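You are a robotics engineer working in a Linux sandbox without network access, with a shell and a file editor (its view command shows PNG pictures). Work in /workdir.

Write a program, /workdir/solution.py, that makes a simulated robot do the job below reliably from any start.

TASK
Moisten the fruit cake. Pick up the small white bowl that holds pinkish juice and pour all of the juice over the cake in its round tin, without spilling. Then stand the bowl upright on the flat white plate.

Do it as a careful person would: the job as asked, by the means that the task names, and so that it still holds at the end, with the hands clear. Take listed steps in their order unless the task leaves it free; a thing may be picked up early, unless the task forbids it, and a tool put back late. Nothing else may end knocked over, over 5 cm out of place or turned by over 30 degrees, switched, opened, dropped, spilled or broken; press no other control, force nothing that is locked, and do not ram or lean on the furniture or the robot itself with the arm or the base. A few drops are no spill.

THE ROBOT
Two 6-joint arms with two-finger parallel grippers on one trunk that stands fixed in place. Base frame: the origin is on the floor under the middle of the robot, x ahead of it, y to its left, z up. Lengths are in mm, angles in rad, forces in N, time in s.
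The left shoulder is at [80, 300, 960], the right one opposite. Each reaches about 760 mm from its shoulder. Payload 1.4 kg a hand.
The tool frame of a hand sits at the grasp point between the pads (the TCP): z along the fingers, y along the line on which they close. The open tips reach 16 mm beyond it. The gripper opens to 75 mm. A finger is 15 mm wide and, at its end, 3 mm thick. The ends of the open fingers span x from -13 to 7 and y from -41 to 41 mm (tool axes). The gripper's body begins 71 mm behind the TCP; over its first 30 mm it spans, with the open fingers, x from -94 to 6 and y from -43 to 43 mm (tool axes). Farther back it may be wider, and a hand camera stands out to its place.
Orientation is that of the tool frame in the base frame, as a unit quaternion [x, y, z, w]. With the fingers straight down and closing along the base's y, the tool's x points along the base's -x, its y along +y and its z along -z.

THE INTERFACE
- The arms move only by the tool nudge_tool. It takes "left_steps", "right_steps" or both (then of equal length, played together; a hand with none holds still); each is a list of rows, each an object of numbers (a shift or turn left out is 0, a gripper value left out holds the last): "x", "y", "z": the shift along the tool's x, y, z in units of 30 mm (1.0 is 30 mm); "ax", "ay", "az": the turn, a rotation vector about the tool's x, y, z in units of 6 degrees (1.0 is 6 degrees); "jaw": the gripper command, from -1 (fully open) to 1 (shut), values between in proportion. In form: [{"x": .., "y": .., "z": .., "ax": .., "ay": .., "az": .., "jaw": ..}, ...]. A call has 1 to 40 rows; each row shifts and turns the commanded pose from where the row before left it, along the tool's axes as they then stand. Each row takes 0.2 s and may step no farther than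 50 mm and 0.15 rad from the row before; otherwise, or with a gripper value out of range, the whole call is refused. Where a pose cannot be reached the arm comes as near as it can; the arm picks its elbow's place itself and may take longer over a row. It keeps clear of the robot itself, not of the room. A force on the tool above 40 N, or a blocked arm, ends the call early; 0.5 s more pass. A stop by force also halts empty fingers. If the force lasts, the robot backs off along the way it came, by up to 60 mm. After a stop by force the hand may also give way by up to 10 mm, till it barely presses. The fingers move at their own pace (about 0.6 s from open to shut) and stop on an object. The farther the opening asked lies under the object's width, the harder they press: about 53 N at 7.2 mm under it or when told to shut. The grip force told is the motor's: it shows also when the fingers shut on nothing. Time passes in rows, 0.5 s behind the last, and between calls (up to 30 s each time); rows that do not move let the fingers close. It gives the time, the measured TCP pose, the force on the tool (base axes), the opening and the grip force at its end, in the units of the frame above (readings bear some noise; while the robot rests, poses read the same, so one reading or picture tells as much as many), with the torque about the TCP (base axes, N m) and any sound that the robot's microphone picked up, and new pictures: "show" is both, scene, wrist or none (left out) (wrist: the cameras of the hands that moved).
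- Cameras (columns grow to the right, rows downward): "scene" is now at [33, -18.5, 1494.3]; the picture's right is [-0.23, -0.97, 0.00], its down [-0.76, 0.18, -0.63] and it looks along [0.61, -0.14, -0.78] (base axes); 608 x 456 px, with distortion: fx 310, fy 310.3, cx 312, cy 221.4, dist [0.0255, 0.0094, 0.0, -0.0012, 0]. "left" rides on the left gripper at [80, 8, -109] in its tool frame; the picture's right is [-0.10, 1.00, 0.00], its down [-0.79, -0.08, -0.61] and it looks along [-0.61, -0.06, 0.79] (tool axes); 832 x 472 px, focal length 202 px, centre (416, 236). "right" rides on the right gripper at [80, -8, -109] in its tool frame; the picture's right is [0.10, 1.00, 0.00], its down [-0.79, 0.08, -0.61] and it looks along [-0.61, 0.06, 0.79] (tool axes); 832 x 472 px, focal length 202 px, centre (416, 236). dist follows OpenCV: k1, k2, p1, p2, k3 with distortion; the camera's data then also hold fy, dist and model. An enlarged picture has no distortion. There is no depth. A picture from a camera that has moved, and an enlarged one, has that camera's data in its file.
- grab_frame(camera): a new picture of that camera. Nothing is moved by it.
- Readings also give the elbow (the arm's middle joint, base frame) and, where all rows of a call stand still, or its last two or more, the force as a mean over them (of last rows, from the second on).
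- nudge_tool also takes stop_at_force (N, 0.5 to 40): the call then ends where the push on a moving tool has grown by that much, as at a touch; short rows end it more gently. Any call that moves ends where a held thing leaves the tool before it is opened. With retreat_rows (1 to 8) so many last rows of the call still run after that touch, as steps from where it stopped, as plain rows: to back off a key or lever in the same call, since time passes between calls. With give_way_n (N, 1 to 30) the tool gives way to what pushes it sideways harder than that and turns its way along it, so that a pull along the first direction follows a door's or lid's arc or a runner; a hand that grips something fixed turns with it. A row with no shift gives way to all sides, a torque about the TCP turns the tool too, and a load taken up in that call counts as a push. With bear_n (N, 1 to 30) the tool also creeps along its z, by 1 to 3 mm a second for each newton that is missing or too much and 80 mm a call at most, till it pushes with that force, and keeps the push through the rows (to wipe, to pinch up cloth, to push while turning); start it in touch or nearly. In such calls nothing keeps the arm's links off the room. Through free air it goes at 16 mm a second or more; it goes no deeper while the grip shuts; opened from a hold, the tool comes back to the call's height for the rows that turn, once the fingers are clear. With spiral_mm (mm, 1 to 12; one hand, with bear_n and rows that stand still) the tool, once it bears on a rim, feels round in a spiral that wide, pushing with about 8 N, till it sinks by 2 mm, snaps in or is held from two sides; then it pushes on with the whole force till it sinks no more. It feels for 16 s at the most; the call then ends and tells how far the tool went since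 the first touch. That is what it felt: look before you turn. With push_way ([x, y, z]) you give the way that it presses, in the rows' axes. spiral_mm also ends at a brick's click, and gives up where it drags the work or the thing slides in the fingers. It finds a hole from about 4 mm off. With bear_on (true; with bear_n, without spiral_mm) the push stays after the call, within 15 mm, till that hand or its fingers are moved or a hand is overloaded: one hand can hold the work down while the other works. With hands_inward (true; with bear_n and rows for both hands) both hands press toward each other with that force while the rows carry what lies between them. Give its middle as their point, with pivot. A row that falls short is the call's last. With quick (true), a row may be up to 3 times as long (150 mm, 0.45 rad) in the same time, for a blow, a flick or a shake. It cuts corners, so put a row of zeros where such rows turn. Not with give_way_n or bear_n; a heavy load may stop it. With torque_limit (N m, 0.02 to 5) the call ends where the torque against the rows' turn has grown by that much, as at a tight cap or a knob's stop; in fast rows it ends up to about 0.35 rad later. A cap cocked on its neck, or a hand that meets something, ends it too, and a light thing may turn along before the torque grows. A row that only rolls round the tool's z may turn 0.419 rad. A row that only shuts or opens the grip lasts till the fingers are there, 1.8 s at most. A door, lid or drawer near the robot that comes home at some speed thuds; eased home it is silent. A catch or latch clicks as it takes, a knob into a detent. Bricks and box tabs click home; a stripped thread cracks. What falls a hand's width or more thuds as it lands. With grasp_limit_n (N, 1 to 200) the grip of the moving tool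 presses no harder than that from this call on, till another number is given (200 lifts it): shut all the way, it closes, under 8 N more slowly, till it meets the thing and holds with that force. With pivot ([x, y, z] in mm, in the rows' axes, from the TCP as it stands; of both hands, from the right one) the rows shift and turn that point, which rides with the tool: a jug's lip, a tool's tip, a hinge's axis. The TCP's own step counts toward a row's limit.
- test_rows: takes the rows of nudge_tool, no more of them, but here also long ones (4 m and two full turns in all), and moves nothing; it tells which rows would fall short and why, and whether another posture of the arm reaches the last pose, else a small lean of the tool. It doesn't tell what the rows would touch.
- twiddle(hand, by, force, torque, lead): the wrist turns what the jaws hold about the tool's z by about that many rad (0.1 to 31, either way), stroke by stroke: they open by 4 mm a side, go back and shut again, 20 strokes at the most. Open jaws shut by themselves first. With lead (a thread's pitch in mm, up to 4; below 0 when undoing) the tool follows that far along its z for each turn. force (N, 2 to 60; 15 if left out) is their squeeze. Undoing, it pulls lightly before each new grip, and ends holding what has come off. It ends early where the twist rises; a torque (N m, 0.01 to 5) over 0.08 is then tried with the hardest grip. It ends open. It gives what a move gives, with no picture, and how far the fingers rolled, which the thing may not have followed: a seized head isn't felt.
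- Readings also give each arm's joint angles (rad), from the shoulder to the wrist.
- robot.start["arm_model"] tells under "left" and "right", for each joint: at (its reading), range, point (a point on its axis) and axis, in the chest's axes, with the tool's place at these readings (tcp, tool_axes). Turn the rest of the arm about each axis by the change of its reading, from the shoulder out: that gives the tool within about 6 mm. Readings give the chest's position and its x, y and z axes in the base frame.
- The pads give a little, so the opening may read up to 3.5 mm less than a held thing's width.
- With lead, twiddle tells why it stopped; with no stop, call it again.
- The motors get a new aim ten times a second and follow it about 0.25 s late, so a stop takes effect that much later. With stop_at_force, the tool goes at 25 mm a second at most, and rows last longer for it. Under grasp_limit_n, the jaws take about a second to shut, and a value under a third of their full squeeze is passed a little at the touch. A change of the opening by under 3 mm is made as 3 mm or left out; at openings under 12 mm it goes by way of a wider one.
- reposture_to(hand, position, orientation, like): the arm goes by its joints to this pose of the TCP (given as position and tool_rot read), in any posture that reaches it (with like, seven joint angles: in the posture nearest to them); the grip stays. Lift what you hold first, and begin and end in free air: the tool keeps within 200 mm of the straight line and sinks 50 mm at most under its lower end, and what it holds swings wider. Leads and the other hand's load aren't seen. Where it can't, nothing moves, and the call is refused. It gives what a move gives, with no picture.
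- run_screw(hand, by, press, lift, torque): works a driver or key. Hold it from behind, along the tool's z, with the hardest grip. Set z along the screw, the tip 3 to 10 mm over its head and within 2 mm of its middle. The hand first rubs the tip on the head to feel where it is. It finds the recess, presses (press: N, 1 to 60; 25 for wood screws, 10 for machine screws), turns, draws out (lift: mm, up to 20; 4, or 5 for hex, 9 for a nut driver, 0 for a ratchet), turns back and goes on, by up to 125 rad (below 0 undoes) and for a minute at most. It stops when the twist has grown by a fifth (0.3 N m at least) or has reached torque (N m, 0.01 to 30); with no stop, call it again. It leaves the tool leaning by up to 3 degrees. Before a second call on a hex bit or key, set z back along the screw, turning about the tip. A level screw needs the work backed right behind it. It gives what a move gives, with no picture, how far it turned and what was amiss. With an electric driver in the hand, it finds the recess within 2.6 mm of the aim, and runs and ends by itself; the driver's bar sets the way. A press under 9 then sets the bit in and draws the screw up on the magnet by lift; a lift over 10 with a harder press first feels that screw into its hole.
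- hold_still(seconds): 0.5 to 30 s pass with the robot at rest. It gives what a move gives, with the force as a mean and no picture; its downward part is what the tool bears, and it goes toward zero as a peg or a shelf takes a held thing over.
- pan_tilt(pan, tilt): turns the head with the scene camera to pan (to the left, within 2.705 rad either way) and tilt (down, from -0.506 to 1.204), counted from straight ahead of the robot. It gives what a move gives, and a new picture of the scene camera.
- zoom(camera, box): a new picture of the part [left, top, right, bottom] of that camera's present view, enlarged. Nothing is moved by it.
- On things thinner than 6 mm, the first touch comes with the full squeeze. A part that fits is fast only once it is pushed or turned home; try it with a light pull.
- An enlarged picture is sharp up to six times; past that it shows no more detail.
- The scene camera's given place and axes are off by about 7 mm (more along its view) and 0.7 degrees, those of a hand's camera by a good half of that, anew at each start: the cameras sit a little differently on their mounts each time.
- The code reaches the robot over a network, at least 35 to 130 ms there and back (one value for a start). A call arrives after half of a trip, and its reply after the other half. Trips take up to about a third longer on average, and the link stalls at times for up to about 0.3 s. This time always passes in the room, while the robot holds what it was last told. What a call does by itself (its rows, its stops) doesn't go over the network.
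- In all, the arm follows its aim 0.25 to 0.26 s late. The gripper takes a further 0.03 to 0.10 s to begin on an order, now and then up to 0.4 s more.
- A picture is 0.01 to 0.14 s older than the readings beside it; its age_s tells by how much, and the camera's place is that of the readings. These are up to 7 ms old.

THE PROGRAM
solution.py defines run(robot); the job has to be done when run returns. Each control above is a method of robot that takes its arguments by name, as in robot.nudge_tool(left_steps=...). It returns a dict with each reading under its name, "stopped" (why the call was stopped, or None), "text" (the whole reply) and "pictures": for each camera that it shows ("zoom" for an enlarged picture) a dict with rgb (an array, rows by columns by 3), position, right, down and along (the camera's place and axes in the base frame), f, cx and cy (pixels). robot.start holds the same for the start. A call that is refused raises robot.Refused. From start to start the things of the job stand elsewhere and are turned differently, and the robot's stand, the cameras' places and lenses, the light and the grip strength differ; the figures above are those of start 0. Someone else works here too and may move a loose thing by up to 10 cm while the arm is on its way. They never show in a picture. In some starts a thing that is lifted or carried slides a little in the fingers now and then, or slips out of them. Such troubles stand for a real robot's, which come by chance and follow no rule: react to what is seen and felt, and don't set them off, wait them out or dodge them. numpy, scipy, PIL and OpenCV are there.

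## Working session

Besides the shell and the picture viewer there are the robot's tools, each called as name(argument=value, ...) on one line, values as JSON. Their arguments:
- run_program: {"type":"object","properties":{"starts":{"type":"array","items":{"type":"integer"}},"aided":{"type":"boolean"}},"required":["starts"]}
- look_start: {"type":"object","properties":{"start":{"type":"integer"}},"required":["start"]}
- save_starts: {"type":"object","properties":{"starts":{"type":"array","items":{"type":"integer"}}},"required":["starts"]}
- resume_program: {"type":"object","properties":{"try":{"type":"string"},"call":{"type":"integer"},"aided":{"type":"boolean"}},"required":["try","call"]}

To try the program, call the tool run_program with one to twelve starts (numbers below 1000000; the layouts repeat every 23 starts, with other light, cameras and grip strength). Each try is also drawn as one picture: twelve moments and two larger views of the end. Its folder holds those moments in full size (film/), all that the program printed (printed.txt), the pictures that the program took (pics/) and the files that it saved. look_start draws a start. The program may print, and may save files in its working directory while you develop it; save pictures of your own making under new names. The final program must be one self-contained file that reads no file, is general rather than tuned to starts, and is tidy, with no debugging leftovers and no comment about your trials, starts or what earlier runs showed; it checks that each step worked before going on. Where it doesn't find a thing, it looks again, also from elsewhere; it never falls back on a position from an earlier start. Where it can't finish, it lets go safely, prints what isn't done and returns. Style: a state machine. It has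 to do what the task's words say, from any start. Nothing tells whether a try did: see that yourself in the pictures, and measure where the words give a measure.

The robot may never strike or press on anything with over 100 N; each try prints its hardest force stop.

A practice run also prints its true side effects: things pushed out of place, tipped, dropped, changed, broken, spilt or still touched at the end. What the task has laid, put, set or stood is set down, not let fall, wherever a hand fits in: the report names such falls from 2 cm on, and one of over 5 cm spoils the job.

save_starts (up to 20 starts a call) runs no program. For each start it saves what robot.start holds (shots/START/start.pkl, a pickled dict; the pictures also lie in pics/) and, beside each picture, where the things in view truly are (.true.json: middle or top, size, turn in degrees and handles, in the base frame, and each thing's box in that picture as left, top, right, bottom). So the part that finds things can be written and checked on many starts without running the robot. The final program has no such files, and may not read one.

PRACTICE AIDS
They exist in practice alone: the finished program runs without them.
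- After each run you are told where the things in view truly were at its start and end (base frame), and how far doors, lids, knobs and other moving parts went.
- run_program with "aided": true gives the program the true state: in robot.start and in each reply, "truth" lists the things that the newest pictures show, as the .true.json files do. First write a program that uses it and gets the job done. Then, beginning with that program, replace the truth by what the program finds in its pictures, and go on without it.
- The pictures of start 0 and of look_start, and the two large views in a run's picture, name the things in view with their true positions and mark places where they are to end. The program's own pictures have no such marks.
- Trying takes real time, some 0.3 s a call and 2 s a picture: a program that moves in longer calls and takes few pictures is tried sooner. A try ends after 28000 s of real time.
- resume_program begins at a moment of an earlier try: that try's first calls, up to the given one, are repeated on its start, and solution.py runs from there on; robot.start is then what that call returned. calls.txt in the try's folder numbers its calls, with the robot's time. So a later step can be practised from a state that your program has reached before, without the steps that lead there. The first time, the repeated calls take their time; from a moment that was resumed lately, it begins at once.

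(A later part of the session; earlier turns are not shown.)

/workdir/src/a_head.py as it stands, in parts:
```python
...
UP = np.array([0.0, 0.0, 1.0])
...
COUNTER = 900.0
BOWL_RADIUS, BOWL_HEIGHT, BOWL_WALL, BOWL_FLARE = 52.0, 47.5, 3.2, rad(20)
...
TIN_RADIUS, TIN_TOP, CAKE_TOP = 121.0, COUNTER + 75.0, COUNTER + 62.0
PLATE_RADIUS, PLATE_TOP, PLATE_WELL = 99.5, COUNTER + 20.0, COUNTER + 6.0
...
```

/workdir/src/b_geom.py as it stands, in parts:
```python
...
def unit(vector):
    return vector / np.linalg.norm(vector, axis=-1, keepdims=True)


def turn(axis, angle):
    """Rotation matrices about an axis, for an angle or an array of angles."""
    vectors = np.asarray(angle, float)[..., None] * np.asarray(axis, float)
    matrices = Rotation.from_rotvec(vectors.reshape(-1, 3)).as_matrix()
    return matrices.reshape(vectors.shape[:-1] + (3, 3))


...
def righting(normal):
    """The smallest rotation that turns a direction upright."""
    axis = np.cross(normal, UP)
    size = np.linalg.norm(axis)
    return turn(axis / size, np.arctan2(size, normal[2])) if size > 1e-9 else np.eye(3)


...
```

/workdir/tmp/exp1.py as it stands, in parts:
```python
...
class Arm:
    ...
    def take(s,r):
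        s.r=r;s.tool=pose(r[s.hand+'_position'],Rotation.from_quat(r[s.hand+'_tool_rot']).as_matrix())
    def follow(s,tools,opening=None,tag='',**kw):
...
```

```bash
cd /workdir/runs/006_start0; head -45 printed.txt; ls pics/*.png | tr '\n' ' '; cat > /workdir/tmp/sheet.py <<'E'
import sys
from PIL import Image, ImageDraw
cols=int(sys.argv[1]);w=int(sys.argv[2]);f=sys.argv[3:]
ims=[Image.open(n).convert('RGB') for n in f]
ims=[i.resize((w,int(i.height*w/i.width)),Image.LANCZOS) for i in ims];h=max(i.height for i in ims)
im=Image.new('RGB',(w*cols,h*((len(f)+cols-1)//cols)))
for k,(i,n) in enumerate(zip(ims,f)):
    ImageDraw.Draw(i).text((4,4),'/'.join(n.replace('/pics','').split('/')[-2:]),fill=(255,255,0)); im.paste(i,(w*(k%cols),h*(k//cols)))
im.save('/workdir/tmp/o.png')
E
python3 /workdir/tmp/sheet.py 4 450 $(ls pics/*zoom.png | tail -n +2)
```

```text
135.0 (array([ 0.8,  0.3,  1.9,  0.1, -0.2, -0.3]), np.float64(160.84947810206654))
look t 7.4 pos [ 409.1   -4.1 1063.8] err [ 0.9 -1.9  3.8] [ 0.2 -0.3 -0.1] w 41.9 0.0 F [-3.4, -3.6, -3.1] None None []
     bowl [483.0, -22.0, 925.0] 0 [900.0, 949.0] [108.0, 106.0, 49.0]
still t 8.6 pos [ 408.9   -3.4 1062.9] err [ 0.7 -1.2  2.9] [ 0.2 -0.2  0.1] w 41.9 0.0 F [-1.2, -1.4, 0.8] [-0.98, -1.9, -0.59] None []
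     bowl [483.0, -22.0, 925.0] 0 [900.0, 949.0] [108.0, 106.0, 49.0]
look2 t 10.2 pos [427.5   5.6 996.2] err [-0.7  0.8  6.2] [ 0.4 -0.2 -0.3] w 41.9 0.1 F [-0.2, -0.4, 2.6] None None []
     bowl [483.0, -22.0, 925.0] 0 [900.0, 949.0] [108.0, 106.0, 49.0]
at t 12.2 pos [448.1  14.2 946.5] err [-0.1  1.4  6.5] [ 0.3 -0.3 -0.3] w 41.9 0.2 F [-1.8, -0.1, 1.7] None None []
     bowl [483.0, -22.0, 925.0] 0 [900.0, 949.0] [108.0, 106.0, 49.0]
fix t 12.9 pos [447.4  13.2 938.8] err [-0.8  1.7  5.3] [ 0.3 -0.2 -0.3] w 41.9 0.0 F [-0.1, 1.3, 2.2] None None []
     bowl [483.0, -22.0, 925.0] 0 [900.0, 949.0] [108.0, 106.0, 49.0]
shut t 15.1 pos [451.3  12.7 941.7] err [3.1 1.2 8.2] [ 0.2 -1.4 -0.5] w 7.6 53.4 F [-1.3, -0.8, 1.8] [-1.4, -0.73, 1.98] None []
     bowl [482.0, -23.0, 926.0] 3 [898.0, 954.0] [108.0, 106.0, 49.0]
lift t 16.9 pos [443.2   8.2 945. ] err [ -5.   -3.3 -18.5] [-1.9  1.6  0.1] w 7.4 53.0 F [-0.8, -1.4, -5.2] None None []
     bowl [473.0, -27.0, 926.0] 4 [896.0, 956.0] [108.0, 106.0, 49.0]
lift2 t 19.2 pos [ 443.5    8.8 1011. ] err [ -4.7  -2.7 -22.5] [-2.1  2.4  0.3] w 7.4 52.8 F [-0.9, -0.3, -4.5] None None []
     bowl [472.0, -26.0, 992.0] 5 [961.0, 1022.0] [108.0, 106.0, 49.0]
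carry t 23.0 pos [ 561.7 -174.8 1032.3] err [-5.3  2.9 -7.7] [0.5 1.8 1. ] w 7.4 53.3 F [-8.6, -3.5, -5.0] None None []
     bowl [562.0, -217.0, 1016.0] 4 [986.0, 1047.0] [108.0, 106.0, 49.0]
pour30 t 26.0 pos [ 564.  -186.2 1053.3] err [ -3.    1.3 -17.5] [-0.7  2.9  0.2] w 7.4 53.2 F [11.7, 3.6, 2.7] None None []
     bowl [560.0, -218.0, 1017.0] 33 [956.0, 1078.0] [108.0, 106.0, 49.0]
pour45 t 27.8 pos [ 564.  -202.3 1062.1] err [ -3.   -0.2 -17.3] [-0.7  2.9 -0. ] w 7.4 53.0 F [8.9, 1.5, 3.8] None None []
     bowl [560.0, -226.0, 1018.0] 48 [947.0, 1090.0] [108.0, 106.0, 49.0]
pour55 t 29.2 pos [ 565.5 -215.5 1069.2] err [ -1.5  -0.7 -16.1] [-0.9  2.7 -0.1] w 7.4 52.3 F [8.3, 0.0, 2.7] None None []
     bowl [562.0, -232.0, 1022.0] 58 [946.0, 1098.0] [108.0, 106.0, 49.0]
pour65 t 30.7 pos [ 566.9 -230.6 1078. ] err [ -0.1  -1.2 -13.1] [-0.6  2.2 -0.3] w 7.2 53.0 F [4.5, -0.2, 1.6] None None []
     bowl [564.0, -240.0, 1029.0] 69 [951.0, 1107.0] [108.0, 106.0, 49.0]
pour75 t 32.1 pos [ 567.7 -246.7 1087.3] err [  0.7  -1.2 -10.5] [-0.4  1.6 -0.2] w 7.2 53.2 F [3.2, -0.5, 0.6] None None []
     bowl [567.0, -248.0, 1038.0] 79 [961.0, 1115.0] [108.0, 106.0, 49.0]
pour90 t 33.9 pos [ 567.  -272.  1100.6] err [ 0.  -0.5 -2.7] [-0.7  0.8 -0.5] w 7.2 53.0 F [-0.7, -0.1, 1.0] None None []
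     bowl [570.0, -263.0, 1053.0] 94 [977.0, 1128.0] [108.0, 106.0, 49.0]
pour102 t 35.3 pos [ 567.9 -292.8 1100.7] err [ 0.9 -0.1 -1.9] [-0.3  0.7 -0.5] w 7.2 52.9 F [0.8, 0.6, 1.7] None None []
     bowl [573.0, -275.0, 1056.0] 107 [979.0, 1133.0] [108.0, 106.0, 49.0]
back t 42.9 pos [ 563.5 -177.6 1039.8] err [-3.5  0.1 -0.2] [1.  1.1 0.2] w 7.2 52.9 F [3.8, 1.6, 2.8] None None []
     bowl [564.0, -222.0, 1023.0] 5 [992.0, 1054.0] [108.0, 106.0, 49.0]
toplate t 47.7 pos [ 382.1  178.1 1029.4] err [-1.7 -4.5 -6.6] [-0.5  1.1 -0.7] w 7.2 52.4 F [-5.3, -11.6, -6.6] None None []
     bowl [421.0, 149.0, 1009.0] 5 [977.0, 1040.0] [108.0, 106.0, 49.0]
above t 49.7 pos [382.1 178.5 967.1] err [-1.7 -4.1 -3.9] [-0.7  1.2 -0.7] w 7.2 53.0 F [-1.3, -1.1, 0.0] None None []
     bowl [421.0, 149.0, 946.0] 5 [914.0, 978.0] [108.0, 106.0, 49.0]
down t 50.7 pos [381.9 178.9 964.5] err [-1.9 -3.7 -2.5] [-0.5  1.2 -0.6] w 7.2 53.3 F [0.7, 0.2, 1.1] None None []
     bowl [421.0, 149.0, 943.0] 5 [912.0, 975.0] [108.0, 106.0, 49.0]
down t 51.6 pos [381.6 178.8 961.5] err [-2.2 -3.8 -1.5] [-0.4  1.2 -0.7] w 7.2 52.9 F [-0.1, 1.4, 0.0] None None []
     bowl [421.0, 149.0, 940.0] 6 [908.0, 972.0] [108.0, 106.0, 49.0]
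down t 52.6 pos [381.9 179.  958.1] err [-1.9 -3.6 -0.9] [-0.5  1.1 -0.7] w 7.2 53.3 F [-2.2, -3.9, 0.3] None None []
     bowl [421.0, 149.0, 937.0] 6 [905.0, 969.0] [108.0, 106.0, 49.0]
pics/000_left.png pics/000_right.png pics/000_scene.png pics/001_scene.png pics/002_right.png pics/002_scene.png pics/004_zoom.png pics/005_right.png pics/006_right.png pics/009_zoom.png pics/010_right.png pics/011_zoom.png pics/012_right.png pics/012_scene.png pics/013_zoom.png pics/015_right.png pics/015_scene.png pics/016_zoom.png pics/018_zoom.png pics/020_zoom.png pics/021_right.png pics/023_zoom.png pics/025_zoom.png pics/027_zoom.png pics/029_zoom.png pics/030_right.png pics/032_zoom.png pics/034_right.png pics/034_scene.png pics/035_zoom.png pics/037_right.png pics/037_scene.png pics/038_zoom.png pics/040_scene.png pics/042_scene.png pics/044_scene.png pics/046_scene.png pics/048_zoom.png pics/049_right.png pics/049_scene.png pics/050_right.png pics/050_scene.png pics/051_zoom.png 
```

View /workdir/tmp/o.png

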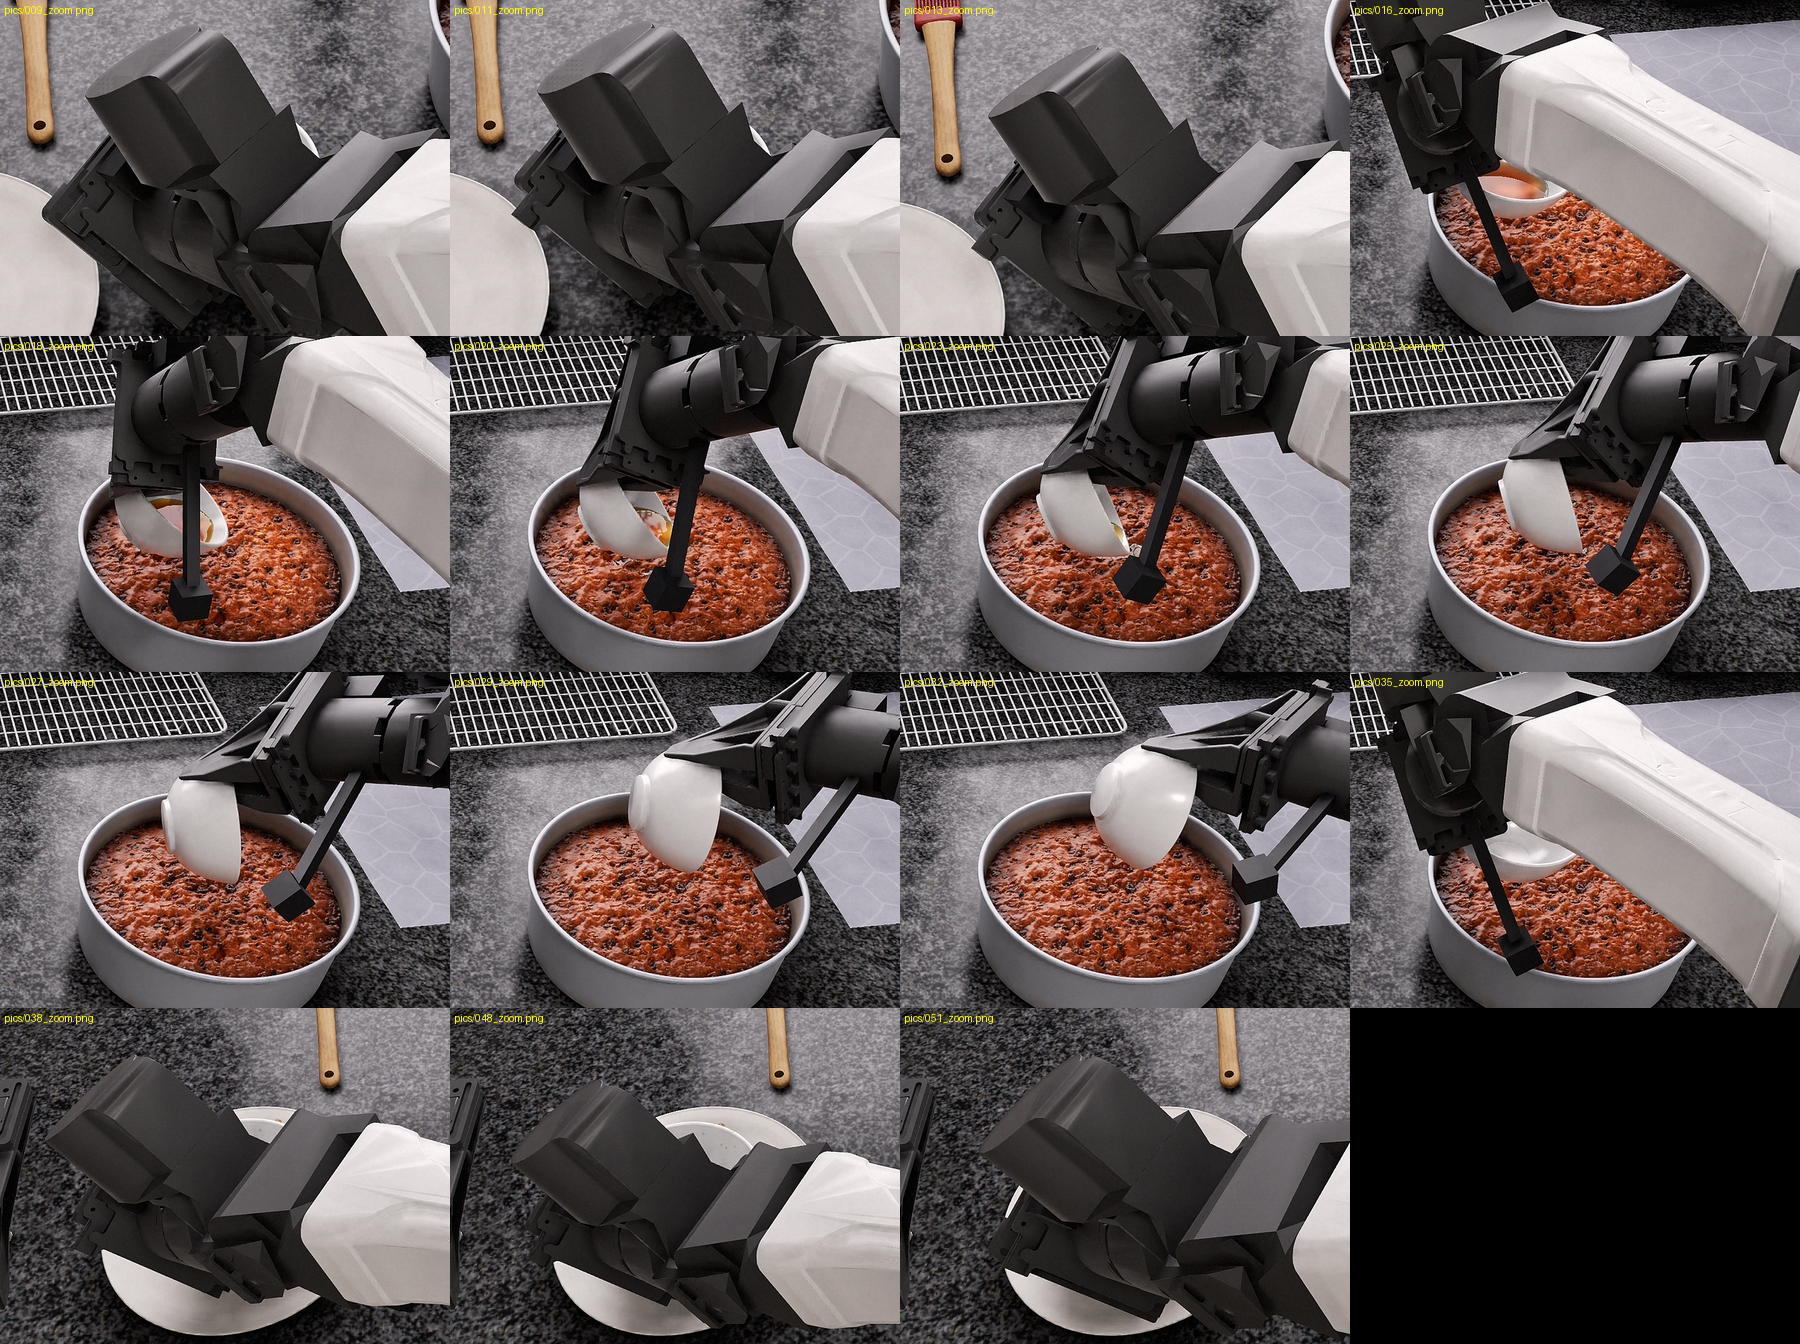

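```bash
cd /workdir/runs/006_start0; python3 /workdir/tmp/sheet.py 3 620 $(ls pics/*right.png | tail -n +2)
```

```text
(no output)
```

View /workdir/tmp/o.png

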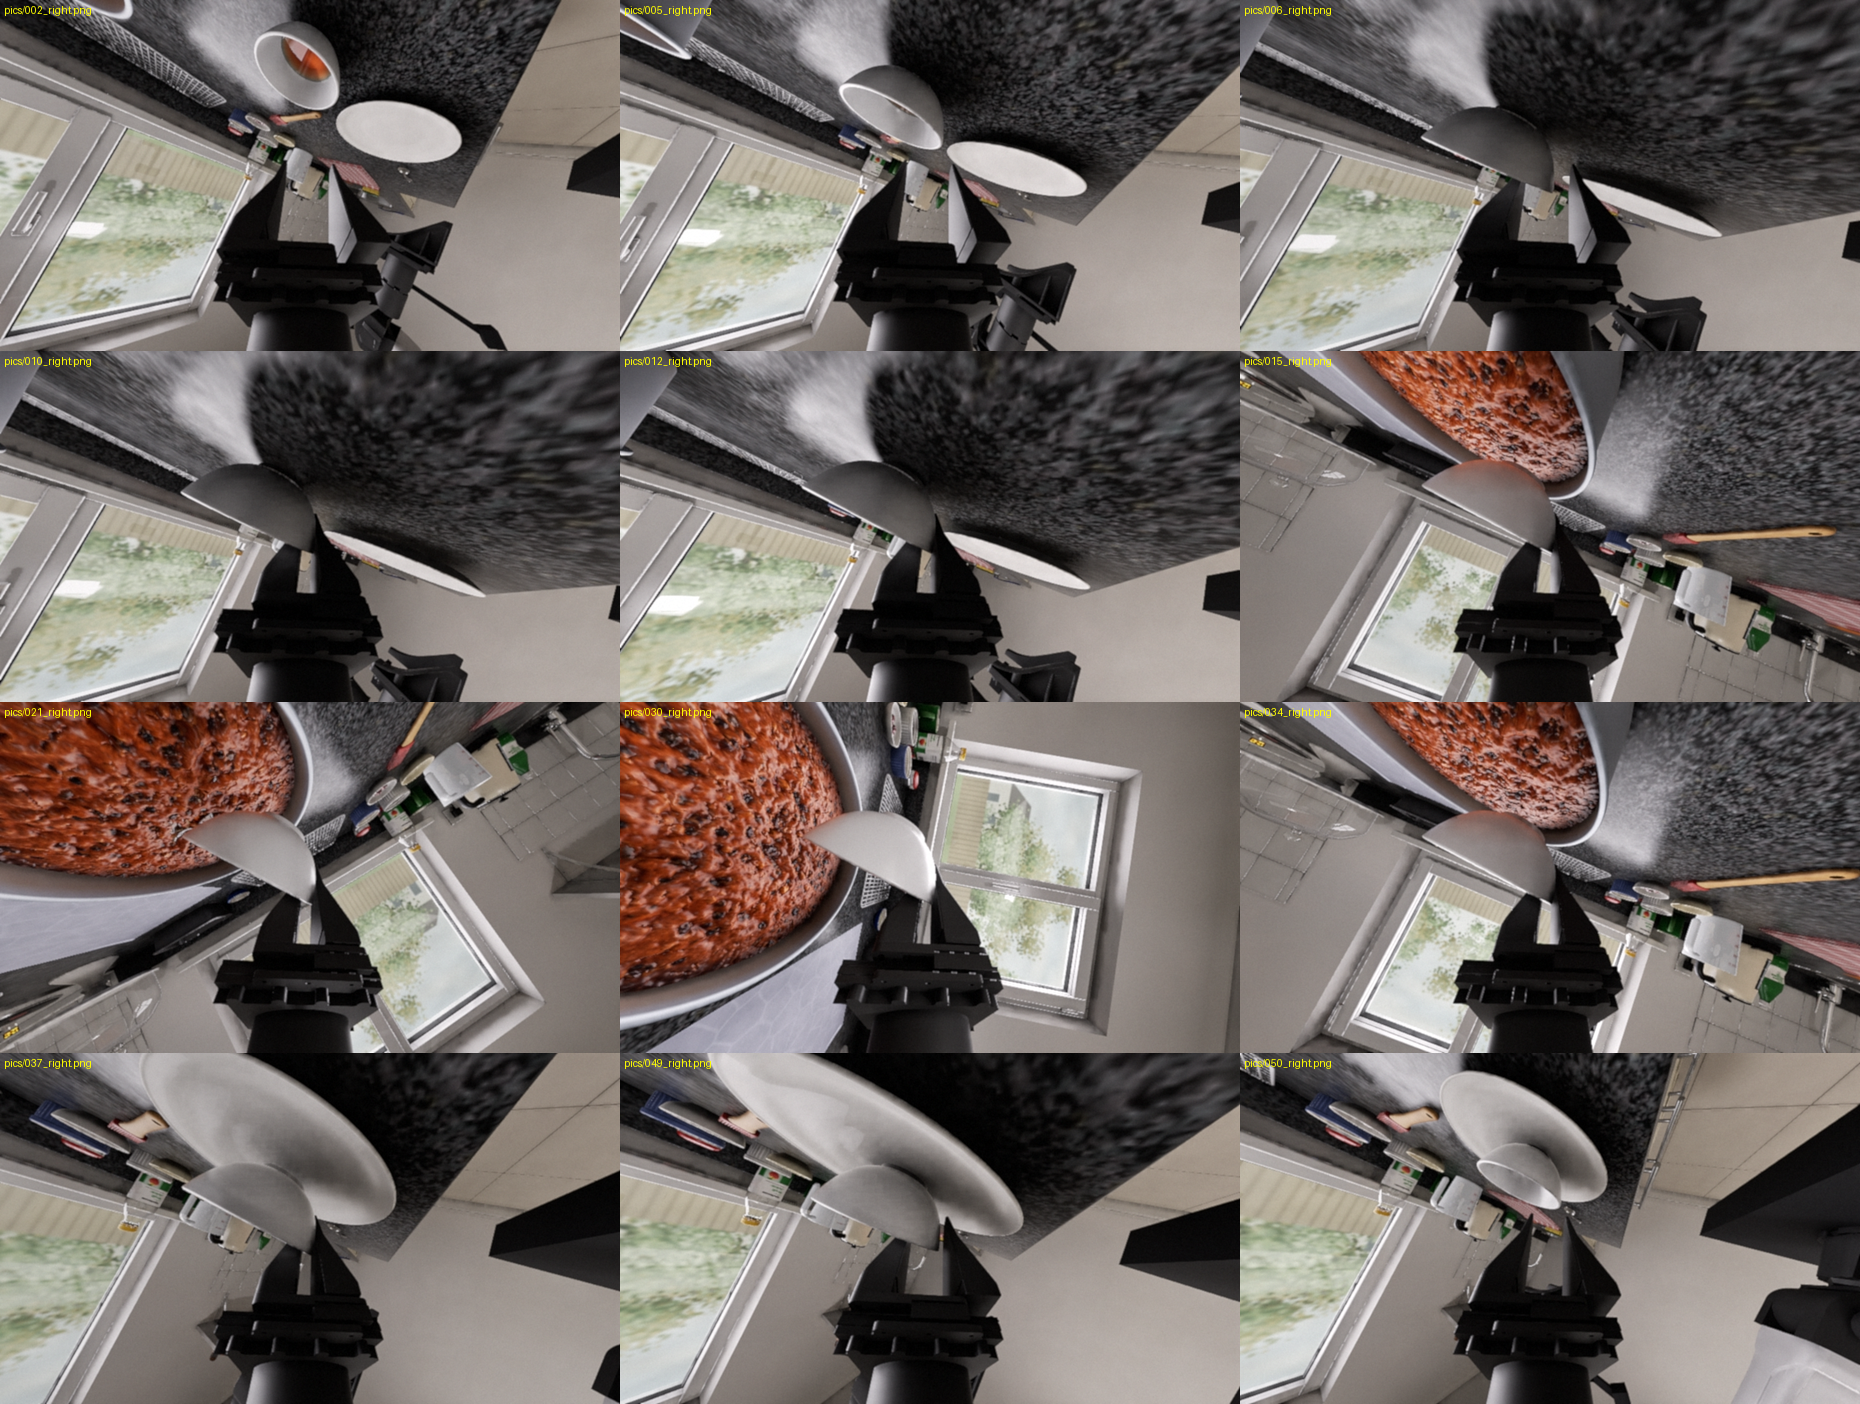

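```bash
cd /workdir/src; cat > d_see.py <<'E'


# ---------------------------------------------------------------- seeing

class View:
    """A picture with its camera. `shift` corrects the camera's place."""

    def __init__(self, picture, shift=0.0):
        self.rgb = np.asarray(picture["rgb"], np.float32)
        self.position = np.asarray(picture["position"], float) + shift
        self.axes = np.array([picture["right"], picture["down"], picture["along"]], float)
        self.focal = np.array([picture["f"], picture.get("fy", picture["f"])], float)
        self.centre = np.array([picture["cx"], picture["cy"]], float)
        self.distortion = np.asarray(picture.get("dist", np.zeros(5)), float)
        self.size = np.array(self.rgb.shape[1::-1], float)
        self.level = np.log(self.rgb.min(-1) + 25.0)

    def project(self, points):
        local = (points - self.position) @ self.axes.T
        x, y = np.moveaxis(local[..., :2] / np.maximum(local[..., 2:], 1.0), -1, 0)
        k1, k2, p1, p2, k3 = self.distortion
        rr = np.minimum(x * x + y * y, 4.0)
        swell = 1 + rr * (k1 + rr * (k2 + rr * k3))
        bent = np.stack([x * swell + 2 * p1 * x * y + p2 * (rr + 2 * x * x),
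                         y * swell + 2 * p2 * x * y + p1 * (rr + 2 * y * y)], -1)
        return bent * self.focal + self.centre

    def scale(self, point):
        """Pixels per mm at a point."""
        return self.focal[0] / max((point - self.position) @ self.axes[2], 1.0)

    def shows(self, pixels):
        return np.all((pixels > 2) & (pixels < self.size - 3), -1)

    def colours(self, points):
        return sample(self.rgb, self.project(points))

    def slopes(self, blur):
        """The gradient of the picture's level, smoothed over so many pixels."""
        smooth = cv2.GaussianBlur(self.level, (0, 0), blur)
        return np.dstack(np.gradient(smooth)[::-1]) * blur


def sample(image, pixels):
    """The image's values at pixels of any shape; 0 outside."""
    count = pixels[..., 0].size
    where = np.zeros((-(-count // 1024) * 1024, 2), np.float32)
    where[:count] = np.clip(pixels.reshape(-1, 2), -1e4, 1e4)
    values = cv2.remap(image, where.reshape(-1, 1024, 2), None, cv2.INTER_LINEAR)
    return values.reshape((-1,) + image.shape[2:])[:count].reshape(pixels.shape[:-1] + image.shape[2:])


def circle(radius, count):
    angles = np.arange(count) * 2 * np.pi / count
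    return radius * np.c_[np.cos(angles), np.sin(angles), np.zeros(count)]


def disc(radius, step):
    """A level grid of points within a radius of the origin."""
    ticks = np.arange(-(radius // step), radius // step + 1) * step
    points = np.stack(np.meshgrid(ticks, ticks, [0.0]), -1).reshape(-1, 3)
    return points[np.linalg.norm(points, axis=1) <= radius]


def outward(loop):
    """Outward unit normals of closed, convex loops of pixels."""
    along = np.roll(loop, -1, -2) - np.roll(loop, 1, -2)
    normals = along[..., ::-1] * [1, -1] / (np.linalg.norm(along, axis=-1, keepdims=True) + 1e-9)
    side = np.sign(((loop - loop.mean(-2, keepdims=True)) * normals).sum((-1, -2)))
    return normals * side[..., None, None]


def edge_match(slopes, pixels, normals):
    """From -1 to 1: how plainly the picture darkens along each normal."""
    slope = sample(slopes, pixels)
    size = np.linalg.norm(slope, axis=-1)
    agreement = -(slope * normals).sum(-1) / (size + 1e-6)
    return agreement**3 * size / (size + 0.03)


def ring_scores(view, middles, radius, blur):
    """How well a level ring, bright within, matches the picture at each of these middles."""
    loops = view.project(middles[:, None] + circle(radius, 40))
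    return edge_match(view.slopes(blur), loops, outward(loops)).mean(-1)


def peaks(points, scores, apart, count):
    """The best-scoring points that lie at least so far apart."""
    scores, found = scores.copy(), []
    while len(found) < count and scores.max() > -np.inf:
        found.append(points[np.argmax(scores)])
        scores[np.linalg.norm(points - found[-1], axis=1) < apart] = -np.inf
    return found


def fit_edges(view, outline, start, spread, reaches, sign=1.0):
    """Fit parameters so that `outline(parameters)` = (pixels, normals) lies on the picture's edges.

    The picture darkens along the normals for sign 1, brightens for -1 and does either for 0.
    `spread` tells how far each parameter is expected from its start. Gives the parameters and,
    for each point in view, whether an edge bears it out.
    """
    values, start = np.array(start, float), np.array(start, float)
    for reach in reaches:
        pixels, normals = outline(values)
        blur = max(0.9, reach / 6.0)
        steps = np.arange(-reach, reach + 0.25, 0.5)
        slope = sample(view.slopes(blur), pixels[:, None] + steps[:, None] * normals[:, None])
        fall = -(slope * normals[:, None]).sum(-1)
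        fall = np.abs(fall) if sign == 0 else sign * fall
        fall = np.maximum(fall, 0) ** 3 / ((slope**2).sum(-1) + 1e-9)
        best = np.argmax(fall * (1 - 0.7 * (steps / reach) ** 2), 1)
        strength = fall[np.arange(len(best)), best]
        seen = view.shows(pixels)
        weight = seen * np.sqrt(strength / (strength + 0.03))
        found = pixels + steps[best, None] * normals

        def misfit(trial):
            across = ((outline(trial)[0] - found) * normals).sum(-1) / max(0.6, reach / 5.0)
            return np.r_[weight * np.sign(across) * np.sqrt(np.log1p(across**2)),
                         (trial - start) / spread]

        values = least_squares(misfit, values, x_scale=spread, max_nfev=25).x
    off = np.abs(((outline(values)[0] - found) * normals).sum(-1))
    return values, ((off < 1.3) & (strength > 0.012))[seen]


@dataclass
class Ring:
    middle: np.ndarray
    normal: np.ndarray
    support: float


def fit_ring(view, middle, radius, bead, spread, reach, normal=UP):
    """Fit a rim of this radius, whose edge is rounded by `bead`, near a first guess.

    `spread` is the expected error of (x and y, z, tilt). The support is the share of the whole
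    rim that edges bear out.
    """
    rim = circle(radius, 120) @ righting(normal)

    def tilted(values):
        return turn([values[3], values[4], 0.0], 1.0)

    def outline(values):
        points = values[:3] + rim @ tilted(values).T
        pixels = view.project(points)
        normals = outward(pixels)
        grown = unit(view.project(points + bead * view.axes[0]) - pixels)
        width = ((view.project(points + bead * view.axes[0]) - pixels) * grown).sum(-1)
        return pixels + normals * width[:, None], normals

    level, height, tilt = spread
    reaches = [reach, reach, 0.6 * reach + 1, 0.3 * reach + 2, 3.0, 2.5]
    values, borne = fit_edges(view, outline, np.r_[middle, 0, 0],
                              np.array([level, level, height, tilt, tilt]), reaches)
    return Ring(values[:3], tilted(values) @ normal, borne.sum() / len(rim))


def orange(colours):
    """How far colours lie towards the red and orange of the cake and the juice, up to 1."""
    red, green, blue = np.moveaxis(colours, -1, 0)
    return (red - np.maximum(green, blue)) / (red + 15.0)


def grey(colours):
    return colours.min(-1) > 0.78 * colours.max(-1)


WORK_AREA = np.array([560.0, 0.0, 0.0]) + disc(600.0, 6.0)
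WORK_AREA = WORK_AREA[np.abs(WORK_AREA[:, 0] - 560.0) < 330.0]


def find_tin(view):
    """The tin: a round, metal rim filled with the orange of the cake."""
    mask = (orange(cv2.GaussianBlur(view.rgb, (0, 0), 1.0)) > 0.22).astype(np.float32)
    places = WORK_AREA[::3] + UP * (CAKE_TOP - 8.0)
    filled = sample(mask, view.project(places[:, None] + disc(105.0, 20.0))).mean(-1)
    around = sample(mask, view.project(places[:, None] + circle(135.0, 24))).mean(-1)
    best = None
    for place in peaks(places, filled - around, 150.0, 2):
        middles = np.r_[place[:2], TIN_TOP] + disc(60.0, 3.0)
        inside = sample(mask, view.project(middles[:, None] - 20 * UP + disc(105.0, 12.0))).mean(-1)
        scores = ring_scores(view, middles, TIN_RADIUS, 1.2) + 1.5 * inside
        k = np.argmax(scores)
        if inside[k] > 0.2 and (best is None or scores[k] > best[0]):
            best = (scores[k], middles[k])
    if best is None:
        return None
    ring = fit_ring(view, best[1], TIN_RADIUS - 2.0, 2.0, (8.0, 0.5, 0.005), 3.0)
    return ring if ring.support > 0.2 else None


def find_plate(view):
    """The plate: a round, evenly white disc of the right size."""
    places = WORK_AREA + UP * PLATE_TOP
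    best = None
    for place in peaks(places, ring_scores(view, places, PLATE_RADIUS, 1.6), 60.0, 6):
        ring = fit_ring(view, place, PLATE_RADIUS - 1.5, 1.5, (8.0, 0.5, 0.005), 4.0)
        colours = view.colours(ring.middle + np.r_[circle(72.0, 36), circle(88.0, 36)])
        bright = colours.min(-1) > 1.6 * np.percentile(view.colours(ring.middle + circle(115.0, 36)).min(-1), 40)
        score = ring.support + np.mean(grey(colours) & bright)
        if ring.support > 0.35 and score > 0.8 and (best is None or score > best[0]):
            best = (score, ring)
    return best and best[1]


def bowl_guesses(view, count):
    """Likely places of the bowl's rim: bright rings of its size, white within."""
    places = WORK_AREA + UP * (COUNTER + BOWL_HEIGHT)
    guesses = []
    for place in peaks(places, ring_scores(view, places, BOWL_RADIUS + 1.5, 1.5), 40.0, 12):
        ring = fit_ring(view, place, BOWL_RADIUS, BOWL_WALL / 2, (8.0, 0.5, 0.005), 3.0)
        guesses.append((ring.support + white_wall(view, ring), ring))
    guesses.sort(key=lambda guess: -guess[0])
    return guesses[:count]


def white_wall(view, ring):
    """The share of the bowl's far inner wall that is as white as glazed china."""
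    away = unit((ring.middle - view.position) * [1, 1, 0])
    wall = np.r_[circle(47.0, 36) - 8 * UP, circle(43.0, 36) - 18 * UP]
    colours = view.colours(ring.middle + wall[wall @ away > -10.0])
    return np.mean(grey(colours) & (colours.min(-1) > 0.5 * np.percentile(view.rgb.min(-1), 97)))
E
cd ..; cat > tmp/t2.py <<'E'
import json,time,pickle,sys
exec(''.join(open(f'src/{n}.py').read() for n in('a_head','b_geom','c_plan','d_see')))
np.set_printoptions(precision=1,suppress=True,linewidth=200)
for i in range(40):
    T={t['name']:np.array(t.get('centre',t.get('top'))) for t in json.load(open(f'shots/{i}/pics/000_scene.true.json'))['things']}
    s=pickle.load(open(f'shots/{i}/start.pkl','rb'));v=View(s['pictures']['scene'])
    t0=time.time()
    tin=find_tin(v);pl=find_plate(v);g=bowl_guesses(v,3)
    f=lambda r,n:None if r is None else f"{(r.middle-T[n])[:2]} {r.support:.2f}"
    print(i,'tin',f(tin,'cake tin'),'plate',f(pl,'side plate'),'bowl',f(g[0][1],'small bowl'),[round(float(a[0]),2) for a in g],round(time.time()-t0,1))
E
python3 tmp/t2.py
```

```text
0 tin [0.4 0.8] 1.00 plate [-2.8 -3.5] 1.00 bowl [-2.1 -2.3] 0.95 [1.95, 1.68, 1.67] 3.4
1 tin [33.8  4.8] 0.45 plate [3.9 0.1] 1.00 bowl [10.5 -0.7] 1.00 [2.0, 1.6, 1.53] 3.2
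2 tin [8.2 8.5] 1.00 plate [ 26.1 246.3] 0.42 bowl [8.7 7.5] 1.00 [2.0, 1.57, 1.54] 3.2
3 tin [-6.7 10.2] 1.00 plate [-4.   7.6] 1.00 bowl [-7.1  7.8] 1.00 [2.0, 1.65, 1.58] 2.9
4 tin [ 1.6 -5.7] 0.99 plate [-1.9 -5.9] 1.00 bowl [ 0.5 -5.5] 0.98 [1.98, 1.62, 1.62] 3.1
5 tin [8.1 8.1] 0.96 plate [5.8 5.2] 0.87 bowl [8.9 6.6] 1.00 [2.0, 1.64, 1.5] 2.9
6 tin [-7.8  1.2] 1.00 plate [-4.4  3.2] 0.86 bowl [-5.8  3.1] 1.00 [2.0, 1.6, 1.57] 3.1
7 tin [-18.9 -11.3] 0.86 plate [-18.1 -10.9] 1.00 bowl [-18.6 -10.9] 1.00 [2.0, 1.62, 1.62] 3.0
8 tin [5.8 9. ] 1.00 plate [ 5.9 12.8] 1.00 bowl [11.1  9.6] 1.00 [2.0, 1.69, 1.62] 3.3
9 tin [ 29.9 -30.6] 0.52 plate [ 15.  226.9] 0.45 bowl [  7.9 -22.8] 1.00 [2.0, 1.58, 1.54] 3.4
10 tin [-1.5  1.6] 0.96 plate [-3.5  6. ] 1.00 bowl [0.7 3.7] 1.00 [2.0, 1.79, 1.59] 3.3
11 tin [9.3 2.6] 0.96 plate [4.2 8.4] 1.00 bowl [6.9 6.4] 0.82 [1.82, 1.56, 1.54] 3.1
12 tin [-6.7  8.1] 1.00 plate [-6.7 10. ] 1.00 bowl [-4.   9.1] 1.00 [2.0, 1.62, 1.57] 3.1
13 tin [-0.8 -1.1] 1.00 plate [-3.8  2.1] 0.98 bowl [-3.2  0.1] 1.00 [2.0, 1.61, 1.54] 3.4
14 tin [-3.6  8.5] 0.92 plate [2.9 4.7] 0.98 bowl [-1.7  3.8] 1.00 [2.0, 1.52, 1.51] 3.1
15 tin [154.9 752.3] 0.62 plate [ 12.3 -10.4] 0.84 bowl [ 13.  -11.2] 1.00 [2.0, 1.68, 1.64] 3.3
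16 tin [-17.7   6.8] 1.00 plate [-14.2   6.1] 1.00 bowl [-15.8   5.2] 0.97 [1.97, 1.63, 1.63] 3.3
17 tin [-2.5 21.5] 0.97 plate [-3.4 18.7] 1.00 bowl [-3.1 19.2] 0.93 [1.93, 1.53, 1.53] 3.5
18 tin [-6.7 12.8] 0.99 plate [-2.9  4.1] 0.97 bowl [-7.7  6.2] 1.00 [2.0, 1.59, 1.54] 3.5
19 tin [11.9  0.8] 0.97 plate [9.1 0.7] 1.00 bowl [13.8  1.8] 1.00 [2.0, 1.62, 1.57] 3.5
20 tin [-0.5 -1. ] 0.99 plate [-1.2 -0.2] 0.97 bowl [ 2.3 -0.4] 1.00 [2.0, 1.63, 1.57] 3.2
21 tin [ 8.5 -1.4] 0.99 plate [ 3.  -4.8] 1.00 bowl [ 5.9 -2.2] 1.00 [2.0, 1.53, 1.52] 3.3
22 tin [ 5.5 -0.8] 0.93 plate [ 2.8 -1.9] 0.90 bowl [ 6.6 -0.6] 1.00 [2.0, 1.58, 1.49] 3.5
23 tin [-9.6 -0.2] 1.00 plate [-1.   1.1] 1.00 bowl [-4.  -1.3] 0.98 [1.98, 1.6, 1.58] 3.3
24 tin [2.1 5.6] 0.82 plate [0.3 6.4] 1.00 bowl [4.2 6.3] 1.00 [2.0, 1.62, 1.52] 3.6
25 tin [ 17.6 -20. ] 0.68 plate [  7.4 -12.1] 0.72 bowl [ 12.6 -11.6] 1.00 [2.0, 1.6, 1.53] 3.7
26 tin [  4.5 -12.8] 1.00 plate [  4.8 -15.5] 1.00 bowl [  4.7 -14.2] 0.94 [1.94, 1.62, 1.43] 3.6
27 tin [-1.4  3. ] 1.00 plate [-4.4 -7.1] 1.00 bowl [-6.8 -2.1] 0.92 [1.92, 1.68, 1.68] 3.5
28 tin [1.  0.1] 0.94 plate [ 3.3 -2.7] 0.88 bowl [ 3.3 -1.8] 0.98 [1.98, 1.6, 1.58] 3.0
29 tin [-2.8  0.5] 1.00 plate [-3.1 -4.3] 0.87 bowl [-3.4 -2.9] 1.00 [2.0, 1.54, 1.52] 3.3
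30 tin [-2.2  4.8] 0.88 plate [-2.2  0.2] 1.00 bowl [-2.9  2.1] 1.00 [2.0, 1.62, 1.57] 3.2
31 tin [-15.2   0.5] 1.00 plate [-14.2  -6.3] 1.00 bowl [-17.9  -3.7] 1.00 [2.0, 1.67, 1.67] 3.5
32 tin [ 29.7 -13.8] 0.49 plate [12.7  1.1] 0.69 bowl [12.6 -2.7] 1.00 [2.0, 1.67, 1.65] 3.3
33 tin [ 39.  -18.9] 0.55 plate [3.  0.8] 0.82 bowl [12.7 -5.4] 0.74 [1.74, 1.73, 1.58] 3.6
34 tin [10.5 -5. ] 0.78 plate [16.5  2.6] 1.00 bowl [14.  -0.9] 0.66 [1.66, 1.56, 1.55] 3.5
35 tin [-13.6   1.4] 1.00 plate [-9.  -0.8] 1.00 bowl [-13.2  -2. ] 1.00 [2.0, 1.61, 1.6] 3.5
36 tin [-0.7  2.6] 1.00 plate [-2.4 -4.3] 0.97 bowl [-2.7 -1.4] 1.00 [2.0, 1.57, 1.53] 3.0
37 tin [127.8 767.2] 0.54 plate [ 0.1 -3.8] 0.99 bowl [ 6.9 -3.5] 1.00 [2.0, 1.52, 1.51] 3.4
38 tin [ 2.5 -0.8] 0.71 plate [5.5 2.4] 0.92 bowl [6.8 1.5] 1.00 [2.0, 1.63, 1.62] 3.0
39 tin [-6.9 10.2] 1.00 plate [ 2.5 12.4] 1.00 bowl [-1.   8.4] 0.92 [1.92, 1.62, 1.59] 3.5
```

```bash
cd /workdir; cat > tmp/t3.py <<'E'
import json,time,pickle,sys
exec(''.join(open(f'src/{n}.py').read() for n in('a_head','b_geom','c_plan','d_see')))
ims=[]
for i in (1,9,15,25,32,33,34,37,12,5):
    T={t['name']:t for t in json.load(open(f'shots/{i}/pics/000_scene.true.json'))['things']}
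    s=pickle.load(open(f'shots/{i}/start.pkl','rb'));v=View(s['pictures']['scene'])
    b=T['cake tin']['box'];cx,cy=(b[0]+b[2])//2,(b[1]+b[3])//2
    rgb=cv2.GaussianBlur(v.rgb,(0,0),1.5)
    c=sample(rgb,v.project(np.array(T['fruit cake']['centre'])+[0,0,25]+disc(70,10)))
    tw=np.array(T['top drawer']['centre'])
    hue=lambda c:(c[...,1]-c[...,2])/(c[...,0]-c[...,2]+1)
    print(i,np.percentile(orange(c),[5,50,95]).round(2),np.percentile(hue(c),[5,50,95]).round(2),c.mean(0).round())
    m=(orange(rgb)>.22); h=hue(rgb)
    o=np.zeros_like(rgb);o[m]=(80,80,255);o[m&(h>.1)]=255
    ims.append(np.vstack([cv2.resize(v.rgb[cy-65:cy+65,cx-75:cx+75],(360,312),interpolation=cv2.INTER_CUBIC),cv2.resize(o,(360,270))]))
cv2.imwrite('tmp/o.png',np.clip(np.vstack([np.hstack(ims[:5]),np.hstack(ims[5:])])[...,::-1],0,255).astype(np.uint8))
E
python3 tmp/t3.py
```

```text
1 [0.16 0.37 0.41] [0.09 0.15 0.2 ] [145.  87.  77.]
9 [0.28 0.34 0.4 ] [0.15 0.22 0.25] [185. 117.  98.]
15 [0.36 0.41 0.48] [0.23 0.25 0.26] [188. 104.  76.]
25 [0.36 0.42 0.5 ] [0.2  0.22 0.25] [179.  97.  73.]
32 [0.32 0.37 0.42] [0.22 0.25 0.28] [178. 108.  83.]
33 [0.27 0.34 0.41] [0.22 0.26 0.29] [181. 115.  91.]
34 [0.37 0.41 0.48] [0.24 0.27 0.29] [176.  96.  66.]
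37 [0.33 0.36 0.45] [0.21 0.24 0.26] [166.  99.  78.]
12 [0.32 0.37 0.43] [0.18 0.22 0.25] [113.  66.  52.]
5 [0.21 0.27 0.33] [0.15 0.2  0.23] [215. 154. 138.]/workdir/tmp/t3.py:11: RuntimeWarning: divide by zero encountered in divide
  hue=lambda c:(c[...,1]-c[...,2])/(c[...,0]-c[...,2]+1)
```

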